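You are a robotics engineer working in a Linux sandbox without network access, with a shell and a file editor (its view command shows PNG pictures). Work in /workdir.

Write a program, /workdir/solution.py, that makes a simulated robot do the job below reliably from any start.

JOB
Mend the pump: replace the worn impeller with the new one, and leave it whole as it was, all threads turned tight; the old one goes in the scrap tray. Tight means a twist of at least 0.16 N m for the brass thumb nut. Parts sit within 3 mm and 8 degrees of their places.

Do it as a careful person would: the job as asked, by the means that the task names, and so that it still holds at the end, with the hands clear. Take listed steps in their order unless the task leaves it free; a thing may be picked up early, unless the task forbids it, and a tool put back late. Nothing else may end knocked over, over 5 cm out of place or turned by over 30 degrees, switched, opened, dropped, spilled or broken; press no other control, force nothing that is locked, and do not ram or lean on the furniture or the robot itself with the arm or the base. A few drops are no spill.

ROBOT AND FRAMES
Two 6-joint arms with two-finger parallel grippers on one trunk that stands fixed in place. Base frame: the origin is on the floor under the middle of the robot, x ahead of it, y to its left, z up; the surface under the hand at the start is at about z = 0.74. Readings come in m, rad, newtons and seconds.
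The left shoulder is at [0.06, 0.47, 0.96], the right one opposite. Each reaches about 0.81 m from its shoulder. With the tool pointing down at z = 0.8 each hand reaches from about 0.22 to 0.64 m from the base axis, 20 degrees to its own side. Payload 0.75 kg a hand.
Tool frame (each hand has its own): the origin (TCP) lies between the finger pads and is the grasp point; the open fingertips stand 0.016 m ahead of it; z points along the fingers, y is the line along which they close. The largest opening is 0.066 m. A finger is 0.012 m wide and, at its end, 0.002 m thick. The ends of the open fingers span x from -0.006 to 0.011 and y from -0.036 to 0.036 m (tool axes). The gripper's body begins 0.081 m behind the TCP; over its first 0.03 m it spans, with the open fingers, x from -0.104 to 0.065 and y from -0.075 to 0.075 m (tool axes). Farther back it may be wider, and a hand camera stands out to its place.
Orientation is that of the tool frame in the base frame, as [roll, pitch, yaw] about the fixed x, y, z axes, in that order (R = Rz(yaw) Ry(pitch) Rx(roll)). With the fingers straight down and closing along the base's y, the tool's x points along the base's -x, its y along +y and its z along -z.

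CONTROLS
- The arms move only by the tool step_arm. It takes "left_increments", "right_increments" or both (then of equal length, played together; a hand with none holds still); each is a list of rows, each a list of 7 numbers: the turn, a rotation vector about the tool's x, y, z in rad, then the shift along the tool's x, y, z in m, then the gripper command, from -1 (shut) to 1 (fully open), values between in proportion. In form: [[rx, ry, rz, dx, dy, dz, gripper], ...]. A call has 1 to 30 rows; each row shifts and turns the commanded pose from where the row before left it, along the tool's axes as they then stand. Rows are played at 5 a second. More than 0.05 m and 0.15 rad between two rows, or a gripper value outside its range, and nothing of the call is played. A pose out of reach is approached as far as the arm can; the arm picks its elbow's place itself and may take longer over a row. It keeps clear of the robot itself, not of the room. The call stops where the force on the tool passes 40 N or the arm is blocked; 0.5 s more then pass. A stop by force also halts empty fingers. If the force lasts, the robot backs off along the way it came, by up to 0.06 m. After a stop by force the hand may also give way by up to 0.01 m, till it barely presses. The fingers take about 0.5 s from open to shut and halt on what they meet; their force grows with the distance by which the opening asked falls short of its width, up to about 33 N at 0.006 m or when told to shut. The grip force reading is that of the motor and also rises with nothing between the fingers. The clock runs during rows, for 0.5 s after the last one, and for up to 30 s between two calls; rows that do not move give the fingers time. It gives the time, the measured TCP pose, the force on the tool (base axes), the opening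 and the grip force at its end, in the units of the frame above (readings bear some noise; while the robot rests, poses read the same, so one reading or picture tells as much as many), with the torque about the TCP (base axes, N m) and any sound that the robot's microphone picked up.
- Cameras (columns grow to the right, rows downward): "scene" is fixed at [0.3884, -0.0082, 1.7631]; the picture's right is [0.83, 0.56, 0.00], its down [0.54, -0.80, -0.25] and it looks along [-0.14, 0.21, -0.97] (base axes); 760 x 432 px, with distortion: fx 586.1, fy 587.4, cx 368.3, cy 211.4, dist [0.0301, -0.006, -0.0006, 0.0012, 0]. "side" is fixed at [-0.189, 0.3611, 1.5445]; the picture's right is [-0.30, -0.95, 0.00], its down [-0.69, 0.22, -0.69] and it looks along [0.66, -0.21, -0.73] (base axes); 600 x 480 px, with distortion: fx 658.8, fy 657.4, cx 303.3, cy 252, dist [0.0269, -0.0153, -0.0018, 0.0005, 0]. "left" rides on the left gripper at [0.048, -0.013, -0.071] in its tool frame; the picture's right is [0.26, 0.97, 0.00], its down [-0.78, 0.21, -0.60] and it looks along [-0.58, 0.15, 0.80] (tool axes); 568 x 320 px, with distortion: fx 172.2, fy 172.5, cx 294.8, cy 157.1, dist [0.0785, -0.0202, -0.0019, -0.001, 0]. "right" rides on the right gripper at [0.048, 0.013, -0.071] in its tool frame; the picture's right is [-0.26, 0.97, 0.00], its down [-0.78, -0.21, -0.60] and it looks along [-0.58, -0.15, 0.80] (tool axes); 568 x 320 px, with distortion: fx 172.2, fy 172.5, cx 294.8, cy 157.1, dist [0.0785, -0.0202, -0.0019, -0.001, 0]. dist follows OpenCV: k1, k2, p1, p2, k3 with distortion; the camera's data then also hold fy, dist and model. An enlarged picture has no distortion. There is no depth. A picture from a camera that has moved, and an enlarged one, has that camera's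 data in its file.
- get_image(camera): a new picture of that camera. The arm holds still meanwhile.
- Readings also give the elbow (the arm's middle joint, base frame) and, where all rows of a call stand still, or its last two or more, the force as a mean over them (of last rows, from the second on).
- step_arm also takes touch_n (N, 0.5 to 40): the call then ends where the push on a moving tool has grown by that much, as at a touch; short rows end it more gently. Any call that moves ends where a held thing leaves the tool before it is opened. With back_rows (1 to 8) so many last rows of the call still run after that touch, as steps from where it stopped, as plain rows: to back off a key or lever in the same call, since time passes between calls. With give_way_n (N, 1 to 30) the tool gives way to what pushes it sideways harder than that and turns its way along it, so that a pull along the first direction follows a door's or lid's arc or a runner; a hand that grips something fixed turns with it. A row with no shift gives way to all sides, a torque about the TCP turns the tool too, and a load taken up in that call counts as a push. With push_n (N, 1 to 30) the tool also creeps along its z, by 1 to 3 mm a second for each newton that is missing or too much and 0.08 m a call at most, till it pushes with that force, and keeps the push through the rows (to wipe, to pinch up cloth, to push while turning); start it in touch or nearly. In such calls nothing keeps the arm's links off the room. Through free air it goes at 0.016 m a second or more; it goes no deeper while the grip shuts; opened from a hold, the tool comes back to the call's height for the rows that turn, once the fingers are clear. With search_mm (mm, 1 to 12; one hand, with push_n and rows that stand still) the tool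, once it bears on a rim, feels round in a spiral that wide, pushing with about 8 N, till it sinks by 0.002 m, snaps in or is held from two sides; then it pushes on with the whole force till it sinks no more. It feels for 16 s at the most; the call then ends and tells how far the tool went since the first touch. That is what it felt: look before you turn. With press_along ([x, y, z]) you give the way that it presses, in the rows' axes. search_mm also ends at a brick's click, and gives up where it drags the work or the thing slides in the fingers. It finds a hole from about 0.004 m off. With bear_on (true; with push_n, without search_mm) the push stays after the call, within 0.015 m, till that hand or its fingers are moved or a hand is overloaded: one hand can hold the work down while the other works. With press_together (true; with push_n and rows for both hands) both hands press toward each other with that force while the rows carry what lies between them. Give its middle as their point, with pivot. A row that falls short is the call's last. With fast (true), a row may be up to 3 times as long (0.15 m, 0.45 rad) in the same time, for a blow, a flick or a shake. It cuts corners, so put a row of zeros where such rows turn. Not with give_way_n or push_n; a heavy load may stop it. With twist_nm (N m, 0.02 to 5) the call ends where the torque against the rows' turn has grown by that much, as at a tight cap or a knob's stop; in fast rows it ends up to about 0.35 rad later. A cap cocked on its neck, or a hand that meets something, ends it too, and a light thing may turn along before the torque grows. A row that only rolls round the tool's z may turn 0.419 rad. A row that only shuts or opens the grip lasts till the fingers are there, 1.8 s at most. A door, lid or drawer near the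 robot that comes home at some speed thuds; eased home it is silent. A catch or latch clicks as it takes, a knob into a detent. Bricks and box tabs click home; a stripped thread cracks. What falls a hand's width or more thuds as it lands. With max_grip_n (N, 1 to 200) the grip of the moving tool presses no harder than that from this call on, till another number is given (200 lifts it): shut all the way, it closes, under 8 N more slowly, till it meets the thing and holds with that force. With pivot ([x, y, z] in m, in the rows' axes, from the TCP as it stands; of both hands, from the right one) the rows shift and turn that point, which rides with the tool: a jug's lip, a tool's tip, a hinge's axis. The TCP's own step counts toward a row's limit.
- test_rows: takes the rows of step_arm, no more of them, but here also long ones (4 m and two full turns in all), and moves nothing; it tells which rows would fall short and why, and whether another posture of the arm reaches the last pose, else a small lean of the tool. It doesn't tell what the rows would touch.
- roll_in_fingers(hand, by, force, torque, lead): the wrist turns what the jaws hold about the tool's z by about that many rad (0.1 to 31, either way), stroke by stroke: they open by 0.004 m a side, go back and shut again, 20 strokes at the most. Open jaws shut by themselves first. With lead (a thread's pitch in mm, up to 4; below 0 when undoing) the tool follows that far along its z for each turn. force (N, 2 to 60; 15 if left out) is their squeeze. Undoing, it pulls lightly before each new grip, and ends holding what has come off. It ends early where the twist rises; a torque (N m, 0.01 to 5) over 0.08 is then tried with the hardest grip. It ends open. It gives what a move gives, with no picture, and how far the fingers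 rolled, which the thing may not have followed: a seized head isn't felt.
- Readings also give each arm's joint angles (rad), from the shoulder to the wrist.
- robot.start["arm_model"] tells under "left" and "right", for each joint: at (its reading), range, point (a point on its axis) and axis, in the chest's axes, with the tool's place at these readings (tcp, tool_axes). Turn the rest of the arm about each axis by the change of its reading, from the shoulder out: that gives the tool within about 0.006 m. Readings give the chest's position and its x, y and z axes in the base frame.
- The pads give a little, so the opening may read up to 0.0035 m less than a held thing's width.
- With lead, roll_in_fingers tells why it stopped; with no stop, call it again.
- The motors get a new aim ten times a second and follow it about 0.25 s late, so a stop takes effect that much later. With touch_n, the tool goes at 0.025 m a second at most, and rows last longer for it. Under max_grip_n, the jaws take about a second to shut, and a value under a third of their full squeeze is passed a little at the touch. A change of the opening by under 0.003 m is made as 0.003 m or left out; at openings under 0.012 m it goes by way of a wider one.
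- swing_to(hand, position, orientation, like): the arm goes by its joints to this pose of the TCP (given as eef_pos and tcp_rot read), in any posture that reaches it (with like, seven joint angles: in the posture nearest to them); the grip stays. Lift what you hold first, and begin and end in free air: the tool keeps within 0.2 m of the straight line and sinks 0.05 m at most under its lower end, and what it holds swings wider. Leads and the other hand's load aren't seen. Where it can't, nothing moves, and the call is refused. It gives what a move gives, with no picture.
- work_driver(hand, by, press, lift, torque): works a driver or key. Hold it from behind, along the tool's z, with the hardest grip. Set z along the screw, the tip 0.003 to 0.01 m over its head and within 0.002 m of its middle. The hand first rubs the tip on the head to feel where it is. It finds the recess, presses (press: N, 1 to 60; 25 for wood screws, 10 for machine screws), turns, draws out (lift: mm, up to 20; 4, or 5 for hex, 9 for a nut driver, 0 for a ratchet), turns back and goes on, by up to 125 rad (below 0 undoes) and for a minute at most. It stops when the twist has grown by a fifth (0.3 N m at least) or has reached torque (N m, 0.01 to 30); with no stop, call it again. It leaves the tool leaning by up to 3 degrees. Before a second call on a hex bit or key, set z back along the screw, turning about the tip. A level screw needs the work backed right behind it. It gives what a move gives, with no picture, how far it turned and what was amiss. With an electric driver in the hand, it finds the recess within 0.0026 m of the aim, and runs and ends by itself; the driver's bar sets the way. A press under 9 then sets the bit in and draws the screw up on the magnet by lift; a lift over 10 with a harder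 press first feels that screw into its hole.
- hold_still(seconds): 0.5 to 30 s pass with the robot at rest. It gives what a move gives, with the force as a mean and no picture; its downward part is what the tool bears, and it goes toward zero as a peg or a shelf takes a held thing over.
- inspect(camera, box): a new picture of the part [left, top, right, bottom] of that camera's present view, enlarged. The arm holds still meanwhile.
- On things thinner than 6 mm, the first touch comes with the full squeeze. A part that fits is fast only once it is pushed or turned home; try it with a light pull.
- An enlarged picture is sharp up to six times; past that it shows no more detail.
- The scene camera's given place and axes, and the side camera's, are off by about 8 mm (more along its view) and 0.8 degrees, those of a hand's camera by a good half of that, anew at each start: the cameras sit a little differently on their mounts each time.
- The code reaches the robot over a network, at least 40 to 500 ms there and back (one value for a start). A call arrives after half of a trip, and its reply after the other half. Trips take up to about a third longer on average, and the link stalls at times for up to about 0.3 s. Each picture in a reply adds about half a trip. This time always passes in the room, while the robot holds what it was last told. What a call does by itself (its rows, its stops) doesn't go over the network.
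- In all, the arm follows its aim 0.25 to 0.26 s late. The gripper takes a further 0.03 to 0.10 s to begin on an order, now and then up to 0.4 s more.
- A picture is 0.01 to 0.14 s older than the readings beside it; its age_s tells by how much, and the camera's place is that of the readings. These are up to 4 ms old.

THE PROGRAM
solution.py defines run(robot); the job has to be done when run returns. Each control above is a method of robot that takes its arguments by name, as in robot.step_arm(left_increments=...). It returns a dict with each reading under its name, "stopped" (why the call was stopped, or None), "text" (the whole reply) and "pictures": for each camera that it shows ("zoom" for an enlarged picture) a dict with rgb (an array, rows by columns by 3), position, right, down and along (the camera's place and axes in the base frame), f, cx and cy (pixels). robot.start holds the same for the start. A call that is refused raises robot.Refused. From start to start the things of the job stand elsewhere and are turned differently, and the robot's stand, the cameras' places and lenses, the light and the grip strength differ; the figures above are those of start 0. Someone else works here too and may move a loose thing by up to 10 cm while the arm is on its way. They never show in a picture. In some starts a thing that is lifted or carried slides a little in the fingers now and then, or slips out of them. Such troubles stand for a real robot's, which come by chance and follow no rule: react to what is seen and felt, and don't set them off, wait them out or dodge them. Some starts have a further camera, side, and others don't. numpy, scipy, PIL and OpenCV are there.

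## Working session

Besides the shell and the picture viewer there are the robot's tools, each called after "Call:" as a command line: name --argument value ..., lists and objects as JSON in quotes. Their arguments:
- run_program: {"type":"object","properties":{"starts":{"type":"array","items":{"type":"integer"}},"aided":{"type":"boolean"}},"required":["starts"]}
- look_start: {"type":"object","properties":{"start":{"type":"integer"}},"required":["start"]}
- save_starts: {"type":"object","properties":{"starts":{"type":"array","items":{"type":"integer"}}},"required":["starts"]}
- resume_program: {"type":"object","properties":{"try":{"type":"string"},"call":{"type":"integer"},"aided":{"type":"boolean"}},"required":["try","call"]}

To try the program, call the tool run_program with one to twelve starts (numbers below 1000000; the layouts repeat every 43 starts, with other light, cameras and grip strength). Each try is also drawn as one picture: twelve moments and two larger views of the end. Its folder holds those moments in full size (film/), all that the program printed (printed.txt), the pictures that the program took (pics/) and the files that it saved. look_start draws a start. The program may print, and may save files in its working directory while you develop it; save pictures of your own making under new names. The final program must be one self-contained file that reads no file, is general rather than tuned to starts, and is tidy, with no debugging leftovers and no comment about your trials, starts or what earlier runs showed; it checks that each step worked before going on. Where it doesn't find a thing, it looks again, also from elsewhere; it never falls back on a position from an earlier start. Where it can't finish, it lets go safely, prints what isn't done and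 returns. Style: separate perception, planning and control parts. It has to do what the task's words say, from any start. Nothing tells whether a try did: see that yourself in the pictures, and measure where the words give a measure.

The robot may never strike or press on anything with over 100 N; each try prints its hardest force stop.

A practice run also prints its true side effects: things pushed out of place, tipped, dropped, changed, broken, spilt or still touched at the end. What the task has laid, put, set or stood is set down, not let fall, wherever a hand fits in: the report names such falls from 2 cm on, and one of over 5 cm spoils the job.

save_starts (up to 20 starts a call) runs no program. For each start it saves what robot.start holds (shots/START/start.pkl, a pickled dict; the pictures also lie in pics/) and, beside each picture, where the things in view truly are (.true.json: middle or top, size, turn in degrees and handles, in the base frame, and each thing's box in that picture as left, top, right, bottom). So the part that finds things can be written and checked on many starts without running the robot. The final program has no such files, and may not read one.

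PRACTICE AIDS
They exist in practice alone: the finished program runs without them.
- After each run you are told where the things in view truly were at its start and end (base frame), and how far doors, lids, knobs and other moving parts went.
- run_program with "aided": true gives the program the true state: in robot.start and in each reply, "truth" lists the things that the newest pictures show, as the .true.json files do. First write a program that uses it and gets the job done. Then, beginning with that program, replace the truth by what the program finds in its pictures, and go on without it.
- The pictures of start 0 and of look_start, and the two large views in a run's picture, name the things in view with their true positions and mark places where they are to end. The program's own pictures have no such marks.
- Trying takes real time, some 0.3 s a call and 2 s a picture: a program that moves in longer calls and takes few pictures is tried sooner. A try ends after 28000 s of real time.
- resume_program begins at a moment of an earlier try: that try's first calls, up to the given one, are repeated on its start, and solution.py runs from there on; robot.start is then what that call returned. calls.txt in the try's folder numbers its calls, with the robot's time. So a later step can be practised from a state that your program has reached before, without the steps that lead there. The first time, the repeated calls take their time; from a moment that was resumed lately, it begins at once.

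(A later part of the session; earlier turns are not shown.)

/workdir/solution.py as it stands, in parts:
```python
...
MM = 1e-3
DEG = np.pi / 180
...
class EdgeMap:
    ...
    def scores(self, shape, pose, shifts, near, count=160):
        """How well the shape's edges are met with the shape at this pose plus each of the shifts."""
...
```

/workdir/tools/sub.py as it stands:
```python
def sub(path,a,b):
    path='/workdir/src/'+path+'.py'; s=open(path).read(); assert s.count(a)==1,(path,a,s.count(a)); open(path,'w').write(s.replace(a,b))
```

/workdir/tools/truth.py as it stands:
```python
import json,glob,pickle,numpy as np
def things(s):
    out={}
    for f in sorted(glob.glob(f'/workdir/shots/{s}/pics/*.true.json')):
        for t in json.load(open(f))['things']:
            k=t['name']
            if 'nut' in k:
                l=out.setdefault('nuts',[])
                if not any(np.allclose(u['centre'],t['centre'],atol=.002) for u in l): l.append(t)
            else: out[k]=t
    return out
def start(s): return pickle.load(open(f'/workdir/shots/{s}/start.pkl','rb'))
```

```bash
cd /workdir; cat tools/debug.py tmp/stress.py tools/mk.sh tools/build.py; cat tmp/p1.py | head -60
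```

```text
# ---- debugging layer (never part of the final program)
import pickle, time, traceback, functools, os
np.set_printoptions(suppress=True,linewidth=220,precision=3)
LOG=[]; TXT=open('log.txt','w'); DEPTH=[0]; DBG={'calls':0,'m':None,'ck':{},'step':-1}
def say(*a): print(' '*DEPTH[0]+' '.join(str(x) for x in a),file=TXT,flush=True)
def tw(a,b): t=twist_between(a,b); return np.r_[t[:3]*1e3,t[3:]/DEG].round(1)
def brief(x):
    if isinstance(x,Arm): return x.side
    if isinstance(x,Thing): return x.name
    if isinstance(x,FixedCamera): return x.name
    if isinstance(x,Fit): return '%.2f '%x.support+brief(x.pose)
    if isinstance(x,np.ndarray) and x.shape==(4,4): return '[%.1f %.1f %.1f y%.0f t%.1f]'%(*(x[:3,3]*1e3),yaw_of(x if x[2,2]>0 else x@np.diag([-1.,1,-1,1]))/DEG,tilt_of(x)/DEG)
    if isinstance(x,tuple) and hasattr(x,'_fields'): return type(x).__name__+'('+' '.join(brief(v) for v in x)+')'
    if isinstance(x,float): return '%.4g'%x
    if isinstance(x,(World,View,Job,Pilot,Scout,Carrier,Turner,Planner,list,functools.partial)) or callable(x) or isinstance(x,np.ndarray) and x.size>6: return ''
    return str(x)[:100]
def traced(f,name):
    @functools.wraps(f)
    def g(*a,**k):
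        t0=time.process_time(); say('>',name,*[brief(x) for x in a],*[brief(x) for x in k.values()],'#%d'%DBG['calls']); DEPTH[0]+=1
        try: r=f(*a,**k)
        except Exception as e:
            say('!!',name,type(e).__name__,e); raise
        finally: DEPTH[0]-=1
        dt=time.process_time()-t0
        if r is not None or dt>8: say('<',name,brief(r),'%.0fs'%dt if dt>3 else '')
        return r
    return g
for _c in (Pilot,Scout,Carrier,Turner,Job):
    for _n,_f in list(vars(_c).items()):
        if _n.startswith('__') or _n in ('rise_of','hover','grip','check_hold','viewpoints','glances','steps','do','insist','empty_hands'): continue
        if isinstance(_f,staticmethod): setattr(_c,_n,staticmethod(traced(_f.__func__,_n)))
        elif callable(_f): setattr(_c,_n,traced(_f,_n))
for _n in ('carry','stroke','landing','any_spot','righting'): setattr(Planner,_n,traced(getattr(Planner,_n),_n))
for _n in ('seek','find_pump','measure_shaft'): globals()[_n]=traced(globals()[_n],_n)
_fit_shape=fit_shape
def fit_shape(views,shape,guess,doubt,reach):
    f=_fit_shape(views,shape,guess,doubt,reach); v=views[0]; s=f.searches[0]
    if not hasattr(v,'jpg'): v.jpg=cv2.imencode('.jpg',v.rgb,[1,92])[1]
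    name={NUT:'nut',COVER:'cover',IMPELLER:'imp',TRAY:'tray',LEAFLET:'leaf',SHAFT:'shaft'}.get(shape,'pump') if not isinstance(shape,list) else 'fingers'
    LOG.append(dict(tag=name,jpg=v.jpg,focal=v.focal,centre=v.centre,dist=v.dist,pose=v.pose,given=v.given_pose,joints=getattr(v,'joints',None),tool=getattr(v,'tool',None),fit=f.pose,guess=guess,support=f.support,
        px=v.project(apply(f.pose,s.points)).astype(np.float32),hit=s.match(f.pose,1.5)[2].astype(np.float16)))
    say('fit',len(LOG)-1,name,'sup %.2f n %d m %.2f'%(f.support,f.count,f.merit),'bore %.2f'%f.support_of('bore') if name=='imp' else '',brief(f.pose),'moved',tw(guess,f.pose))
    return f
_play=Arm.play
def play(a,aims,**o):
    r=_play(a,aims,**o); p=a.reply
    say('.',a.side[0],'#%d'%DBG['calls'],'n%d'%len(aims),brief(a.pose),'s%.3f'%a.chain.stretch(a.joints),'F',np.round(p[a.side+'_ft_force']).astype(int),'Tt %.2f'%a.twist,'w %.1f'%(a.opening*1e3),('STOP '+r) if r else '')
    for l in p['text'].split('\n'):
        if 'sound' in l or 'hear' in l or 'out of reach' in l: say('SOUND',l)
    return r
Arm.play=play
class Spy:
    def __init__(s,robot): s.r=robot; s.start=robot.start; s.Refused=robot.Refused
    def __getattr__(s,n):
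        def f(**k):
            DBG['calls']+=1; r=getattr(s.r,n)(**k)
            for t in [t for t in r.get('truth') or [] if 'centre' in t]:
                key=t['name']; now=(tuple(t['centre']),t.get('yaw'),t.get('tilt'))
                seen=DBG.setdefault('truth',{}).setdefault(key,[])
                if now not in seen[-3 if 'nut' in key else -1:]: seen.append(now); say('truth',key[:14],*now)
            return r
        return f
ARMKEYS=('joints','aim','opening','asked_opening','width','pairs','upthrust','twist'); CALKEYS=('first_mount','mount_doubt','sightings','values')
def snapshot(j):
    w=j.world; side=lambda a:a and a.side
    return pickle.dumps(dict(step=DBG['step'],world={k:getattr(w,k) for k in ('table','pump','shaft','cells','room')},things=[(t.pose,t.missing,getattr(t,'turns_on_stud',0)) for t in w.things],
      arms=[({k:getattr(a,k) for k in ARMKEYS},{k:getattr(a.calibration,k) for k in CALKEYS}) for a in j.pilot.arms],active=side(j.pilot.active),bound=j.pilot.bound_for,usable=[a.side for a in j.planner.arms],
      cover=j.planner.cover_spot,cams={c.name:c.correction for c in j.scout.cameras}))
def restore(j,d):
    w=j.world; arms={a.side:a for a in j.pilot.arms}; vars(w).update(d['world'])
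    for t,(p,m,n) in zip(w.things,d['things']): t.pose,t.missing,t.turns_on_stud=p,m,n
    for a,(x,c) in zip(j.pilot.arms,d['arms']): vars(a).update(x); vars(a.calibration).update(c); a.calibration.set_values(c['values'])
    j.pilot.active=arms.get(d['active']); j.pilot.bound_for=d['bound']; j.planner.arms=[arms[s] for s in d['usable']]; j.planner.cover_spot=d['cover']
    j.scout.cameras=[c for c in j.scout.cameras if c.name in d['cams']]
    for c in j.scout.cameras: c.correction=d['cams'][c.name]
_insist=Job.insist; _steps=Job.steps; _init=Job.__init__
def insist(j,step):
    DBG['step']+=1; DBG['ck'][DBG['calls']]=snapshot(j); say('STEP',DBG['step'],_steps(j)[DBG['step']][0] if DBG['step']<len(_steps(j)) else '','#%d'%DBG['calls']); _insist(j,step)
def init(j,robot):
    DBG['m']=j; _init(j,robot)
    if 'resume' in DBG: restore(j,DBG['resume'])
Job.insist=insist; Job.__init__=init
Job.steps=lambda j: DBG.get('edit',lambda j,s:s)(j,_steps(j)[DBG['step']+1:])
_run=run
def run(robot):
    t0=time.process_time(); spy=Spy(robot)
    if 'RESUME' in globals():
        spy.start=RESUME['start']; DBG['resume']=RESUME['state']; DBG['step']=RESUME['state']['step']-1; DBG['calls']=RESUME['call']
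    try: _run(spy)
    except Exception: say(traceback.format_exc()); print(traceback.format_exc().strip().split('\n')[-1][:150])
    finally:
        m=DBG['m']; print('calls',DBG['calls'],'cpu %.0f'%(time.process_time()-t0))
        st={k:v for k,v in spy.start.items() if k!='pictures'}; st['pictures']={k:{**p,'rgb':np.asarray(p['rgb']).shape} for k,p in spy.start['pictures'].items()}
        pickle.dump(dict(log=LOG,cal={a.side:a.calibration.values for a in m.pilot.arms},ck=DBG['ck'],start=st),open('log.pkl','wb'))
# ---- practice only: drop carried parts on purpose
DROP_P={'nut':0.35,'other':0.9}
_travel2=Pilot.travel
def travel2(p,arm,goal,room=20*MM):
    part=arm.load
    if part is not None and DBG.get('dropped')!=DBG['step']:
        DBG['dropped']=DBG['step']; rng=DBG.setdefault('rng',np.random.default_rng(int(abs(arm.robot.start['left_eef_pos'][0]*1e5+arm.robot.start['right_eef_pos'][1]*1e7))))
        path=p.planner.route(arm,goal,room) or p.planner.route(arm,goal,room/2)
        if path and rng.random()<DROP_P['nut' if isinstance(part,Nut) else 'other']:
            pts=np.array([arm.calibration.tool(j)[:3,3] for j in [arm.joints]+list(path)]); d=np.cumsum(np.linalg.norm(np.diff(pts,axis=0),axis=1))
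            k=int(np.argmax(np.r_[d,9]>min(rng.exponential(.11),d[-1]*rng.uniform(.7,1))))
            p.active,p.bound_for=arm,goal
            if k>24: arm.follow(path[:k-20]); path=path[k-20:]; k=20
            DBG['open']=(4,2*(arm.width+6*MM)/FULL_OPENING-1); arm.follow(path[:k+2]); DBG.pop('open',0); arm.shut()
            for c in DBG['m'].scout.cameras: r=arm.robot.get_image(camera=c.name)
            at=(arm.pose@arm.hold)[:3,3]; rel=apply(inverse(DBG['m'].world.pump),at)
            say('SOUND DROP',part.name,'from',(at*1e3).round(),'r %.0f'%(length(rel[:2])*1e3),[(t['centre'],t.get('tilt')) for t in r['truth'] if 'centre' in t and part.name.split()[-1] in t['name'] and (isinstance(part,Nut) or part.name.split()[0] in t['name'])])
            raise Mishap('dropped')
    return _travel2(p,arm,goal,room)
Pilot.travel=travel2
_get=Spy.__getattr__
def get2(s,n):
    f=_get(s,n)
    def g(**k):
        if n=='step_arm' and 'open' in DBG:
            m,v=DBG['open']
            for key in k:
                if key.endswith('increments'):
                    for row in k[key][-m:]: row[6]=float(v)
        return f(**k)
    return g
Spy.__getattr__=get2
DBG['edit']=lambda job,steps:steps[:11]+[(n,partial(job.carrier.bring,nut)) for (n,_),nut in zip(steps[11:14],job.world.nuts)]
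#!/bin/sh
cd /workdir; python tools/build.py geom fit parts find world see kin plan arm job "$@" && python -c "
import solution"; rm -f log.txt
import sys,re
mods=sys.argv[1:]
out=[]
for m in mods:
    s=open(m if m.endswith('.py') else f'/workdir/src/{m}.py').read()
    s=re.sub(r'(?m)^from (geom|fit|parts|find|kin|arm|plan|see|job|world) import \*\n','',s).strip('\n')
    out.append(s)
open('/workdir/solution.py','w').write('\n\n\n'.join(out)+'\n')
import sys,time; sys.path[:0]=['/workdir/src','/workdir/tools']
import pickle
from job import *
from truth import things,start
np.set_printoptions(suppress=True,precision=3,linewidth=200)
D=pickle.load(open('/workdir/tmp/stowed.pkl','rb'))
class R: pass
def setup(s):
    st=start(s); t=things(s); r=R(); r.start=st; arms=[Arm(r,x) for x in ('left','right')]
    for a in arms: a.joints=a.chain.inverse(stowed(a))
    w=World(); w.place_pump(t['worn impeller']['centre'][:2],(t['worn impeller']['yaw']+90)*DEG)
    P=lambda k,o=90:pose_of([*t[k]['centre'][:2],.74],rot_z((t[k]['yaw']+o)*DEG))
    w.tray.pose=P('scrap tray'); w.new.pose=P('new impeller')
    if 'spa pump leaflet' in t: w.leaflet.pose=P('spa pump leaflet')
    if s in D:
        v=D[s][0]; v.blinds=[]; w.cells,w.room=map_table(v,w.table[:3,3])
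    else:
        g=np.arange(-27,28)*.016; w.cells=w.table[:3,3]+np.stack(np.meshgrid(g,g,[0]),-1).reshape(-1,3); w.room=w.cells[:,0]-.21
    return w,Planner(w,arms)
def go(p,arm,goal,out):
    for a in p.arms:
        if a is not arm and not is_near(a.pose,stowed(a),.01,.1): 
            if (p.route(a,stowed(a),.02) or p.route(a,stowed(a),.01)) is None: out.append('NOSTOW')
            a.joints=a.chain.inverse(stowed(a))
    path=p.route(arm,goal,.02) or p.route(arm,goal,.01)
    if path is None: out.append('NOROUTE')
    elif arm.chain.room(np.array(path)).min()<.03: out.append('LIMIT%.2f'%arm.chain.room(np.array(path)).min())
    arm.joints=arm.calibration.joints(goal)
def leg(p,part,c,out):
    a=c.arm; a.width=c.width; a.opening=a.asked_opening=c.width+.011; go(p,a,raised(part.pose@c.grasp,HOVER),out)
    a.joints=a.calibration.joints(part.pose@c.grasp); a.take(part,apply(c.grasp,PADS[:3,3])); a.joints=a.calibration.joints(raised(a.pose,.035)); a.opening=c.width; a.asked_opening=0
    if c.direct:
        g,ways=p.goal_of(part); pose=p.landing(a,[turned(g,t) for t in YAWS[::24//ways]])
    else: pose=None if c.spot is None else p.landing(a,[c.spot])
    if pose is None: pose=p.any_spot(a); out.append('any')
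    if pose is None: out.append('NOSPOT'); a.load=None; return False
    go(p,a,raised(pose,.04)@inverse(a.hold),out); part.pose=pose; a.load=None; a.opening=a.asked_opening=c.width+.011; return True
def lean(c): return round(np.degrees(np.arctan2(c.grasp[2,0]*-1,-c.grasp[2,2])))
def bring(p,part,out,park=False):
    for i in range(4):
        if not p.world.on_pump(part.pose) if park else p.is_home(part): return
        c=p.carry(part,park)
        if c is None: out.append(part.name[:4]+' NONE'); return
        out.append('%s:%s%d %.1f%s'%(part.name[:2],c.arm.side[0],lean(c),c.cost,'' if c.spot is None else '@%d,%d'%tuple(c.spot[:2,3]*100)))
        leg(p,part,c,out)
def strip(s,out):
    w,p=setup(s); p.keep_room_for_cover()
    for n in w.nuts:
        k=p.stroke(n); out.append('S%s%d/%d %.1f'%(k.arm.side[0],round(k.lean/DEG),round((k.high-k.low)/DEG),k.cost) if k else 'S NONE'); n.pose=raised(n.pose,.006); bring(p,n,out,True)
    bring(p,w.cover,out,True); bring(p,w.worn,out); bring(p,w.new,out); bring(p,w.cover,out); return w,p
if __name__=='__main__':
  for s in map(int,sys.argv[1:]):
    out=[]; t0=time.time(); w,p=strip(s,out)
    for n in w.nuts: bring(p,n,out)
    print(s,' | '.join(out),'%.0fs'%(time.time()-t0),flush=True)
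```

```bash
cd /workdir; awk 'length>120{print FILENAME": "FNR": "length}' src/*.py; cd tmp; (timeout 500 python p1.py 0 1 5 27 > p1a.txt 2>&1 &) ; timeout 500 python p1.py 7 14 22 35; sleep 5; cat p1a.txt
```

```text
src/find.py: 75: 121
7 Sl0/315 3.0 | fa:l15 5.5@55,19 | Sl0/315 2.3 | le:l0 5.4@29,26 | Sl0/315 2.7 | ri:l10 5.7@57,34 | co:l5 6.6@36,43 | wo:r35 3.1 | ne:l0 0.1 | co:l5 0.0 | fa:l15 0.5 | le:l0 0.0 | ri:l10 0.2 15s
14 Sl25/90 7.1 | fa:l20 6.5@34,22 | Sl0/315 2.6 | le:l5 5.6@44,21 | Sr25/90 6.2 | ri:r20 6.6@42,-9 | co:l20 6.9@58,25 | wo:r30 2.6 | ne:l15 0.7 | co:l20 0.7 | fa:l20 1.4 | le:l5 0.1 | ri:r20 1.1 18s
22 Sl25/90 7.1 | fa:l25 6.8@28,8 | Sl0/315 2.6 | le:l5 5.8@28,-1 | Sr25/90 6.2 | ri:r20 6.6@42,-9 | co:l15 7.4@50,37 | wo:r30 2.6 | ne:l15 0.7 | co:l15 0.6 | fa:l25 1.3 | le:l10 0.2 | ri:r20 1.1 15s
35 Sl0/315 2.3 | fa:l5 5.3@33,31 | Sl0/315 2.3 | le:l5 5.4@57,35 | Sl0/315 2.3 | ri:l10 5.7@53,18 | co:l0 6.0@41,48 | wo:r45 5.4 | ne:l10 0.4 | co:l0 0.0 | fa:l5 0.0 | le:l5 0.1 | ri:l15 0.6 16s
0 Sl0/315 2.3 | fa:l0 5.6@43,22 | Sl0/315 2.3 | le:l0 5.6@37,16 | Sl0/315 2.3 | ri:l-15 6.3@27,45 | co:l5 10.2@30,2 | wo:l20 1.1 | ne:l10 0.7 | co:l5 0.0 | fa:l0 0.0 | le:l0 0.0 | ri:l-15 0.4 11s
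1 Sl0/315 2.3 | fa:l5 5.9@30,1 | Sl0/315 2.3 | le:l0 5.8@51,28 | Sl0/315 2.3 | ri:l-5 6.4@25,7 | co:l0 8.9@37,31 | wo:r45 5.4 | ne:l5 0.9 | co:l0 0.0 | fa:l5 0.2 | le:l0 0.0 | ri:l-5 0.2 12s
5 Sl25/45 13.2 | fa:r30 8.1@29,-2 | Sl15/135 4.8 | le:l15 6.0@56,28 | Sr15/135 4.8 | ri:r15 6.0@43,-15 | co:l25 7.8@35,29 | wo:r20 1.5 | ne:l25 1.5 | co:l25 1.4 | fa:r30 2.5 | le:l15 0.4 | ri:r15 0.4 16s
27 Sr25/45 13.2 | fa:l30 8.0@28,1 | Sl15/135 4.8 | le:l15 6.0@34,30 | Sr15/135 4.8 | ri:r15 5.9@42,-14 | co:l25 6.9@58,25 | wo:r20 1.5 | ne:l25 1.5 | co:l25 1.3 | fa:l30 2.5 | le:l15 0.4 | ri:r15 0.4 16s
```

```bash
cd /workdir; cat src/geom.py src/fit.py src/parts.py
```

```text
import itertools
from collections import namedtuple
from contextlib import suppress
from functools import cache, partial

import cv2
import numpy as np
from scipy.optimize import least_squares
from scipy.spatial import ConvexHull
from scipy.spatial.transform import Rotation

# ---------------------------------------------------------------------------
# Geometry. A pose is a 4 x 4 matrix, a twist is [shift, rotation vector].
# ---------------------------------------------------------------------------

MM = 1e-3
DEG = np.pi / 180
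UP = np.array([0.0, 0.0, 1.0])


def rot(vector):
    return cv2.Rodrigues(np.asarray(vector, float))[0]


def rot_z(angle):
    return rot([0.0, 0.0, angle])


def rot_vector(matrix):
    return Rotation.from_matrix(matrix).as_rotvec()


def pose_of(position=(0, 0, 0), rotation=None):
    pose = np.eye(4)
    pose[:3, 3] = position
    if rotation is not None:
        pose[:3, :3] = rotation
    return pose


def inverse(pose):
    return pose_of(-pose[:3, :3].T @ pose[:3, 3], pose[:3, :3].T)


def apply(pose, points):
    return np.asarray(points, float) @ pose[:3, :3].T + pose[:3, 3]


def shifted(pose, shift):
    """The pose moved along the axes of its parent frame."""
    return pose_of(shift) @ pose


def raised(pose, height):
    return shifted(pose, UP * height)


def turned(pose, angle):
    """The pose turned about its own z."""
    return pose @ pose_of(rotation=rot_z(angle))


def nudged(pose, twist):
    """The pose moved by a twist about its own origin, along its parent's axes."""
    return pose_of(pose[:3, 3] + twist[:3], rot(twist[3:]) @ pose[:3, :3])


def twist_between(start, end):
    return np.r_[end[:3, 3] - start[:3, 3], rot_vector(end[:3, :3] @ start[:3, :3].T)]


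def yaw_of(pose):
    return np.arctan2(pose[1, 0] - pose[0, 1], pose[0, 0] + pose[1, 1])


def heading_of(vector):
    return np.arctan2(vector[1], vector[0])


def tilt_of(pose):
    return np.arccos(np.clip(pose[2, 2], -1, 1))


def stands(pose):
    return tilt_of(pose) < 15 * DEG


def levelled(pose, within=6 * DEG):
    """The pose set exactly upright, if it nearly is."""
    return pose_of(pose[:3, 3], rot_z(yaw_of(pose))) if tilt_of(pose) < within else pose


def spun_like(pose, like):
    """The pose turned about its own z to be as much like another as it can."""
    return turned(pose, yaw_of(inverse(pose) @ like))


def wrap(angle, period=2 * np.pi):
    return (angle + period / 2) % period - period / 2


def polar(radius, angle, height=0.0):
    return np.array([radius * np.cos(angle), radius * np.sin(angle), height])


def length(vector):
    return float(np.linalg.norm(vector))


def unit(vectors):
    return vectors / (np.linalg.norm(vectors, axis=-1, keepdims=True) + 1e-12)


def is_near(first, second, distance, angle):
    twist = twist_between(first, second)
    return length(twist[:3]) < distance and length(twist[3:]) < angle


def ball(centre, radius):
    """Points that outline a ball."""
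    return centre + radius * unit(np.array(list(itertools.product((-1, 0, 1), repeat=3))))
from geom import *

# ---------------------------------------------------------------------------
# Perception: fitting the edges of a known shape to pictures
# ---------------------------------------------------------------------------


class Solid:
    """A convex body."""

    def __init__(self, corners, planes=None):
        self.corners = np.asarray(corners, float)
        self.planes = np.unique(ConvexHull(self.corners).equations.round(7), axis=0) if planes is None else planes
        self.low, self.high = self.corners.min(axis=0), self.corners.max(axis=0)

    def moved(self, pose):
        return Solid(apply(pose, self.corners), self.planes @ inverse(pose))


class Shape:
    """A rigid thing: the edges that show in a picture and the solids that hide them."""

    def __init__(self, step=1.0 * MM):
        self.step = step
        self.points = np.zeros((0, 3))
        self.tangents = np.zeros((0, 3))
        self.tags = np.zeros(0, object)
        self.rods = []
        self.solids = []

    def curve(self, points, tangents, tag=""):
        self.points = np.vstack([self.points, points])
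        self.tangents = np.vstack([self.tangents, unit(np.asarray(tangents))])
        self.tags = np.r_[self.tags, [tag] * len(points)]

    def ring(self, radius, height, centre=(0, 0), tag=""):
        angles = np.linspace(0, 2 * np.pi, max(24, int(2 * np.pi * radius / self.step)), endpoint=False)
        c, s = np.cos(angles), np.sin(angles)
        self.curve(np.c_[centre[0] + radius * c, centre[1] + radius * s, height + 0 * c], np.c_[-s, c, 0 * c], tag)

    def line(self, start, end, tag=""):
        start, end = np.asarray(start, float), np.asarray(end, float)
        count = max(6, int(length(end - start) / self.step))
        share = (np.arange(count)[:, None] + 1) / (count + 1)
        self.curve(start + share * (end - start), np.tile(end - start, (count, 1)), tag)

    def polygon(self, corners, tag=""):
        for start, end in zip(corners, np.roll(corners, -1, axis=0)):
            self.line(start, end, tag)

    def rod(self, start, end, radius, tag=""):
        """A cylinder's two outlines, which depend on where it is seen from."""
        self.rods.append((np.asarray(start, float), np.asarray(end, float), radius, tag))

    def solid(self, corners):
        self.solids.append(Solid(corners))

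    def drum(self, profile, centre=(0, 0)):
        """A convex solid of revolution, given as (radius, height) pairs."""
        angles = np.linspace(0, 2 * np.pi, 24, endpoint=False)
        self.solid([polar(r, a, h) + [centre[0], centre[1], 0] for r, h in profile for a in angles])

    def block(self, low, high):
        self.solid([[x, y, z] for x in (low[0], high[0]) for y in (low[1], high[1]) for z in (low[2], high[2])])

    def joined(self, other, pose=np.eye(4), edges=True):
        """A new shape: this one with another standing at a pose in its frame."""
        both = Shape()
        both.points, both.tangents, both.tags, both.rods = self.points, self.tangents, self.tags, list(self.rods)
        both.solids = self.solids + [solid.moved(pose) for solid in other.solids]
        if edges:
            both.points = np.vstack([self.points, apply(pose, other.points)])
            both.tangents = np.vstack([self.tangents, other.tangents @ pose[:3, :3].T])
            both.tags = np.r_[self.tags, other.tags]
            both.rods += [(apply(pose, a), apply(pose, b), r, tag) for a, b, r, tag in other.rods]
        return both

    def edges_from(self, eye):
        """Points, tangents and tags of all edges as seen from a point, hidden or not."""
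        outlines = Shape()
        for start, end, radius, tag in self.rods:
            axis = unit(end - start)
            across = (eye - start) - ((eye - start) @ axis) * axis
            if length(across) > 1.5 * radius:
                cosine = radius / length(across)
                for side in (-1, 1):
                    out = cosine * unit(across) + side * np.sqrt(1 - cosine ** 2) * np.cross(axis, unit(across))
                    outlines.line(start + radius * out, end + radius * out, tag)
        return (np.vstack([self.points, outlines.points]), np.vstack([self.tangents, outlines.tangents]),
                np.r_[self.tags, outlines.tags])

    def hides(self, eye, points, margin=-0.15 * MM):
        """Which of the points are hidden from the eye by the solids, grown by a margin."""
        hidden = np.zeros(len(points), bool)
        for solid in self.solids:
            outside = solid.planes[:, :3] @ eye + solid.planes[:, 3] - margin
            slope = (points - eye) @ solid.planes[:, :3].T
            share = -outside / np.where(np.abs(slope) < 1e-12, 1e-12, slope)
            enter = np.where(slope < 0, share, 0).max(axis=1)
            leave = np.where(slope >= 0, share, 1).min(axis=1)
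            hidden |= enter < np.minimum(leave, 1)
        return hidden

    def distance(self, points, most):
        """How far each point is from the nearest solid; near corners it is underrated."""
        distance = np.full(len(points), most)
        low, high = points.min(axis=0) - most, points.max(axis=0) + most
        for solid in self.solids:
            if np.all(solid.low < high) and np.all(solid.high > low):
                near = np.all((points > solid.low - most) & (points < solid.high + most), axis=1)
                outside = points[near] @ solid.planes[:, :3].T + solid.planes[:, 3]
                distance[near] = np.minimum(distance[near], outside.max(axis=1))
        return distance


class View:
    """One picture with its lens, and the camera's pose in whatever frame the caller works in."""

    def __init__(self, picture, pose=None):
        self.rgb = np.ascontiguousarray(picture["rgb"], np.uint8)
        self.height, self.width = self.rgb.shape[:2]
        self.focal = np.array([picture["f"], picture.get("fy", picture["f"])])
        self.centre = np.array([picture["cx"], picture["cy"]]) - 0.5
        self.dist = np.asarray(picture.get("dist", np.zeros(5)), float)
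        axes = np.column_stack([picture["right"], picture["down"], picture["along"]])
        self.given_pose = pose_of(picture["position"], Rotation.from_matrix(axes).as_matrix())
        self.pose = self.given_pose if pose is None else pose
        self.blinds = []
        self.lab = cv2.cvtColor(self.rgb.astype(np.float32) / 255, cv2.COLOR_RGB2Lab)
        self.smooth = cv2.GaussianBlur(self.lab, (0, 0), 0.8)

    def project(self, points):
        """Pixels of points given in the view's working frame; far off the picture if behind the lens."""
        local = apply(inverse(self.pose), points)
        flat = local[..., :2] / np.maximum(local[..., 2:], 1e-4)
        if self.dist.any():
            k1, k2, p1, p2 = self.dist[:4]
            x, y = flat[..., 0], flat[..., 1]
            r2 = np.minimum(x * x + y * y, 3.5)
            gain = 1 + k1 * r2 + k2 * r2 * r2
            flat = np.stack([x * gain + 2 * p1 * x * y + p2 * (r2 + 2 * x * x),
                             y * gain + p1 * (r2 + 2 * y * y) + 2 * p2 * x * y], axis=-1)
        return flat * self.focal + self.centre

    def rays(self, pixels):
        flat = (np.asarray(pixels, float).reshape(-1, 2) - self.centre) / self.focal
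        if self.dist.any():
            flat = cv2.undistortPoints(flat[:, None], np.eye(3), self.dist)[:, 0]
        return unit(np.c_[flat, np.ones(len(flat))]) @ self.pose[:3, :3].T

    def on_level(self, pixels, height):
        """Where the rays through these pixels meet a horizontal plane."""
        rays, eye = self.rays(pixels), self.pose[:3, 3]
        return eye + rays * ((height - eye[2]) / np.minimum(rays[:, 2], -1e-6))[:, None]

    def inside(self, pixels, border=0):
        return np.all((pixels >= border) & (pixels <= [self.width - 1 - border, self.height - 1 - border]), axis=-1)

    def shows(self, points):
        """Which points lie in the picture and not behind one of its blinds: (shape, pose, margin)."""
        shown = self.inside(self.project(points), 3)
        for shape, pose, margin in self.blinds:
            into = inverse(pose)
            shown[shown] = ~shape.hides(apply(into, self.pose[:3, 3]), apply(into, points[shown]), margin)
        return shown

    def pick(self, image, points):
        """An image's values at the pixels nearest to where points show."""
        columns, rows = np.rint(np.clip(self.project(points), 0, [self.width - 1, self.height - 1])).astype(int).T
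        return image[rows, columns]

    def sample(self, image, pixels):
        pixels = np.asarray(pixels, np.float32)
        return cv2.remap(image, pixels[..., 0], pixels[..., 1], cv2.INTER_LINEAR, borderMode=cv2.BORDER_REPLICATE)


class EdgeSearch:
    """The visible edge points of a shape in one view, each with the picture's edges found across it."""

    CANDIDATES = 4

    def __init__(self, view, shape, pose, reach):
        self.view = view
        eye = apply(inverse(pose), view.pose[:3, 3])
        points, tangents, tags = shape.edges_from(eye)
        pixels = view.project(apply(pose, points))
        facing = ~shape.hides(eye, points)
        keep = facing & view.shows(apply(pose, points))
        self.out_of_sight = facing.sum() - keep.sum()
        self.points, self.tags, self.pixels = points[keep], tags[keep], pixels[keep]
        along = unit(view.project(apply(pose, self.points + 1e-4 * tangents[keep])) - self.pixels)
        self.normals = along[:, ::-1] * [-1, 1]
        self.offsets = self.strengths = np.zeros((0, self.CANDIDATES))
        if len(self.points):
            self.find_edges(along, int(np.ceil(reach)) + 2)

    def find_edges(self, along, reach):
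        steps = np.arange(-reach, reach + 1.0)
        lines = self.pixels[:, None] + steps[None, :, None] * self.normals[:, None]
        profile = np.mean([self.view.sample(self.view.smooth, lines + side * along[:, None])
                           for side in (-1.5, 0, 1.5)], axis=0)
        slope = np.linalg.norm(profile[:, 2:] - profile[:, :-2], axis=2) / 2
        slope /= 0.5 + np.minimum(profile[:, 1:-1, 0], 60) / 100
        before, middle, after = slope[:, :-2], slope[:, 1:-1], slope[:, 2:]
        peaks = np.where((middle >= before) & (middle > after), middle, 0)
        fine = steps[2:-2] + 0.5 * (before - after) / np.minimum(before - 2 * middle + after, -1e-6)
        best = np.argsort(-peaks, axis=1)[:, :self.CANDIDATES]
        peaks = np.take_along_axis(peaks, best, axis=1)
        self.offsets = np.take_along_axis(fine, best, axis=1)
        self.strengths = peaks ** 4 / (peaks ** 4 + 0.9 ** 4) * (0.6 + 0.4 * peaks / (peaks + 3))

    def travel(self, pose):
        """How far each point lies across its edge at this pose, in pixels from where the search was made."""
        return np.sum((self.view.project(apply(pose, self.points)) - self.pixels) * self.normals, axis=1)

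    def match(self, pose, spread):
        """For each point the miss to the edges near it and how much that counts."""
        misses = self.offsets - self.travel(pose)[:, None]
        weights = self.strengths * np.exp(-0.5 * np.minimum((misses / spread) ** 2, 50))
        total = weights.sum(axis=1)
        return (weights * misses).sum(axis=1) / (total + 1e-9), total / (total + 0.15), weights.max(axis=1)

    def jacobian(self, pose):
        here = self.travel(pose)
        return np.column_stack([(self.travel(nudged(pose, 1e-6 * step)) - here) / 1e-6 for step in np.eye(6)])


class Fit:
    """A shape's pose as found in pictures.

    support is the share of its visible edges that were seen; merit also counts those out of sight, as met by chance.
    """

    CHANCE = 0.35

    def __init__(self, pose, information, searches):
        self.pose, self.information, self.searches = pose, information, searches
        self.hits = np.concatenate([s.match(pose, 1.5)[2] for s in searches])
        self.tags = np.concatenate([s.tags for s in searches])
        self.count = len(self.hits)
        self.support = float(self.hits.sum() / max(self.count, 1))
        out_of_sight = sum(search.out_of_sight for search in searches)
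        self.merit = float(self.hits.sum() + self.CHANCE * out_of_sight) / max(self.count + out_of_sight, 1)

    def support_of(self, *tags):
        hits = self.hits[np.isin(self.tags, tags)]
        return float(hits.mean()) if len(hits) > 5 else np.nan


def fit_shape(views, shape, guess, doubt, reach):
    """Pull a shape (or one for each view) onto the views' edges. doubt: the guess's standard error as a twist."""
    shapes = shape if isinstance(shape, list) else [shape] * len(views)
    stiffness = np.diag(1 / np.asarray(doubt, float) ** 2)
    pose, information = guess, stiffness
    spread = max(reach / 2, 1.0)
    while True:
        searches = [EdgeSearch(view, seen, pose, 2 * spread + 2) for view, seen in zip(views, shapes)]
        jacobians = [search.jacobian(pose) for search in searches]
        for _ in range(6):
            information, pull = stiffness.copy(), stiffness @ twist_between(pose, guess)
            for search, jacobian in zip(searches, jacobians):
                miss, weight, _ = search.match(pose, spread)
                weighted = jacobian.T * (weight / (4 * spread ** 2))
                information += weighted @ jacobian
                pull += weighted @ miss
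            pose = nudged(pose, np.linalg.solve(information, pull))
        if spread <= 1.0:
            return Fit(pose, information, searches)
        spread = max(spread / 1.7, 1.0)
from fit import *

# ---------------------------------------------------------------------------
# Perception: the parts. Each stands on its own origin with z up; the pump's
# origin is the middle of its flange's top face, with the spout toward -x.
# ---------------------------------------------------------------------------

FLANGE_HEIGHT = 104 * MM
STUDS = [polar(52 * MM, angle * DEG) for angle in (0, 115, -115)]
EAR_HEIGHT = 8 * MM
NUT_HEIGHT = 33 * MM
COVER_HEIGHT = 56 * MM
IMPELLER_HEIGHT = 28 * MM
SHOULDER_HEIGHT = 3 * MM
SHAFT_HEIGHT = 24 * MM
STUD_HEIGHT = 20 * MM
FULL_OPENING = 66 * MM


def mm(*values):
    return np.array(values, float) * MM


def rectangle(x, y, height):
    return mm((x, y, height), (-x, y, height), (-x, -y, height), (x, -y, height))


def nut_shape():
    nut = Shape()
    nut.ring(11.6 * MM, NUT_HEIGHT, tag="head")
    nut.ring(3 * MM, NUT_HEIGHT, tag="bore")
    nut.ring(11.6 * MM, 21.1 * MM, tag="neck")
    nut.ring(6.7 * MM, 0, tag="foot")
    nut.ring(3 * MM, 0, tag="bore")
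    nut.rod(mm(0, 0, 0), mm(0, 0, 21), 6.7 * MM, "shank")
    nut.rod(mm(0, 0, 21), mm(0, 0, 33), 11.65 * MM, "head")
    nut.drum(mm((11.6, 21.1), (11.6, 33)))
    nut.drum(mm((6.7, 0), (6.7, 22)))
    return nut


def cover_shape():
    cover = Shape()
    dome = mm((39.9, 0), (39.95, 19.9), (36, 26), (16, 29))
    for radius, height in dome[:3]:
        cover.ring(radius, height, tag="dome")
    cover.ring(35 * MM, 0, tag="dome")
    cover.rod(mm(0, 0, 0), mm(0, 0, 20), 40 * MM, "dome")
    cover.drum(dome)
    cover.ring(11.3 * MM, COVER_HEIGHT, tag="inlet")
    cover.ring(16.1 * MM, 55 * MM, tag="inlet")
    cover.rod(mm(0, 0, 29), mm(0, 0, 55), 16.1 * MM, "inlet")
    cover.drum(mm((16.1, 20), (16.1, 55), (15, 56)))
    for stud in STUDS:
        cover.ring(10.4 * MM, EAR_HEIGHT, stud, "ear")
        cover.ring(10.4 * MM, 0, stud, "ear")
        cover.drum(mm((10.4, 0), (10.4, 8)), stud)
        cover.solid(mm(*itertools.product((36, 48), (-7, 7), (0, 8))) @ rot_z(heading_of(stud)).T)
    angles = np.linspace(0, 2 * np.pi, 48, endpoint=False)
    mouth = mm(*[(-72, 8.65 * np.cos(a), 12.2 + 8.65 * np.sin(a)) for a in angles])
    cover.curve(mouth, np.roll(mouth, 1, axis=0) - np.roll(mouth, -1, axis=0), "spout")
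    cover.rod(mm(-41, 0, 12.2), mm(-72, 0, 12.2), 8.65 * MM, "spout")
    cover.solid(np.vstack([mouth[::2], mouth[::2] * [0, 1, 1]]))
    return cover


def body_shape():
    body = Shape()
    body.ring(62.9 * MM, -1.1 * MM, tag="flange")
    body.ring(62.9 * MM, -10.2 * MM, tag="flange")
    body.drum(mm((62, 0), (62.9, -1.1), (62.9, -10.2)))
    body.drum(mm((48, -10), (48, -100)))
    body.block(mm(-62.5, -27.5, -72), mm(0, 27.5, -34))
    body.polygon(rectangle(64.8, 69.8, -99.5), "plate")
    body.block(mm(-64.8, -69.8, -104), mm(64.8, 69.8, -99.5))
    return body


def impeller_shape():
    impeller = Shape()
    impeller.ring(28 * MM, 0, tag="disc")
    impeller.ring(28 * MM, 2.6 * MM, tag="disc")
    impeller.drum(mm((28, 0), (28, 2.6)))
    impeller.ring(9.5 * MM, 26.7 * MM, tag="hub")
    impeller.ring(8.6 * MM, IMPELLER_HEIGHT, tag="hub")
    impeller.rod(mm(0, 0, 12), mm(0, 0, 26), 9.5 * MM, "hub")
    impeller.drum(mm((9.5, 0), (9.5, 26.7), (8.6, 28)))
    impeller.polygon(rectangle(4.25, 4.25, 28), "bore")
    for vane in range(8):
        middle = np.array([polar((12.3 + 15 * share) * MM, (45 * vane + 0.8 + 41.5 * share) * DEG, 11.75 * MM)
                           for share in np.linspace(0, 1, 16)])
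        along = unit(np.gradient(middle, axis=0))
        for side in (-1, 1):
            impeller.curve(middle + side * 0.8 * MM * np.cross(UP, along), along, "vane")
    return impeller


def seat_shape():
    """What the cover hides of the flange: the O-ring and the studs."""
    seat = Shape()
    seat.ring(34.5 * MM, 1.2 * MM, tag="ring")
    seat.ring(31.2 * MM, 1.8 * MM, tag="ring")
    for stud in STUDS:
        seat.rod(stud, stud + mm(0, 0, 19), 3 * MM, "stud")
        seat.ring(2.6 * MM, STUD_HEIGHT, stud, "stud")
        seat.drum(mm((2.9, 0), (2.9, 19), (2.5, 19.9)), stud)
    return seat


def shaft_shape():
    shaft = Shape()
    shaft.ring(9.05 * MM, SHOULDER_HEIGHT, tag="shoulder")
    shaft.drum(mm((9.05, 0), (9.05, 3)))
    foot, neck, tip = rectangle(4, 4, 3), rectangle(4, 4, 21), rectangle(2.65, 2.65, 24)
    shaft.polygon(neck, "shaft")
    shaft.polygon(tip, "shaft")
    for corners in zip(foot, neck, tip):
        shaft.line(*corners[:2], "shaft")
        shaft.line(*corners[1:], "shaft")
    shaft.solid(np.vstack([foot, neck, tip]))
    return shaft


def tray_shape():
    tray = Shape(2 * MM)
    for inset, height in ((0, 35), (3, 35), (3, 4), (0, 0)):
        for side in (-1, 1):
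            tray.line(mm(side * (60 - inset), -65, height), mm(side * (60 - inset), 65, height))
            tray.line(mm(-50, side * (75 - inset), height), mm(50, side * (75 - inset), height))
    tray.block(mm(-60, -75, 0), mm(60, 75, 4))
    for side in (-1, 1):
        tray.block(mm(side * 57, -75, 0), mm(side * 60, 75, 35))
        tray.block(mm(-60, side * 72, 0), mm(60, side * 75, 35))
    return tray


def leaflet_shape():
    """A sheet that leans back by 60 degrees, facing -x."""
    def on_sheet(*places):
        return mm(*[(-96.5 + rise * np.cos(60 * DEG), y, rise * np.sin(60 * DEG)) for y, rise in places])

    leaflet = Shape(5 * MM)
    sheet = on_sheet((210, 1), (-210, 1), (-210, 304), (210, 304))
    leaflet.polygon(sheet)
    leaflet.polygon(on_sheet((-82, 18), (-190, 18), (-190, 119), (-82, 119)))
    leaflet.solid(np.vstack([sheet, mm((97, 210, 0), (97, -210, 0), (97, 210, 263), (97, -210, 263))]))
    return leaflet


def finger_shape(opening):
    """Both fingers in the tool's frame."""
    fingers = Shape()
    for side in (-1, 1):
        def at(*corners):
            return (mm(*corners) + [0, opening / 2, 0]) * [1, side, 1]
        tip_near, tip_far, heel, back_tip, back = at((8.3, 0, 15.8), (-1.23, 0, 15.8), (-10.36, 2.45, -10),
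                                                     (8.82, 2.76, 14), (14.76, 15.19, -15))
        fingers.line(tip_near, tip_far, "tip")
        fingers.line(tip_far, heel, "tip")
        fingers.line(back_tip, back, "tip")
        fingers.solid(at((8.4, 0, 15.8), (-1.23, 0, 15.8), (8.4, 1.9, 15.8), (-1.23, 1.9, 15.8),
                         (19.4, 5, -37.5), (19.4, 24.8, -37.5), (-20, 5, -37.5), (-20, 24.8, -37.5)))
        fingers.solid(at(*[(x, y, z) for y in (5.5, 32) for x, z in
                           ((19, -36), (27, -40), (32.5, -48), (32.5, -56), (26, -62), (-27, -62), (-20, -36))]))
    return fingers


NUT, COVER, IMPELLER = nut_shape(), cover_shape(), impeller_shape()
BODY, SEAT, SHAFT = body_shape(), seat_shape(), shaft_shape()
TRAY, LEAFLET = tray_shape(), leaflet_shape()
```

```bash
cd /workdir; python - <<'E'
import sys; sys.path.insert(0,'tools')
from sub import sub
sub('find','''        scores[np.ix_(axes @ axes[guess] > np.cos(25 * DEG), np.linalg.norm(shifts - shifts[at], axis=1) < 25 * MM)] = -1
''','''        alike, close = axes @ axes[guess] > np.cos(25 * DEG), np.linalg.norm(shifts - shifts[at], axis=1) < 25 * MM
        scores[np.ix_(alike, close)] = -1
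''')
E
awk 'length>120{print FILENAME": "FNR": "length}' src/*.py; tools/mk.sh tools/debug.py tmp/stress.py; wc -l solution.py; python -m pyflakes solution.py 2>&1 | head; cp -r src old/src_030
```

```text
2276 solution.py
python3.13: No module named pyflakes
```

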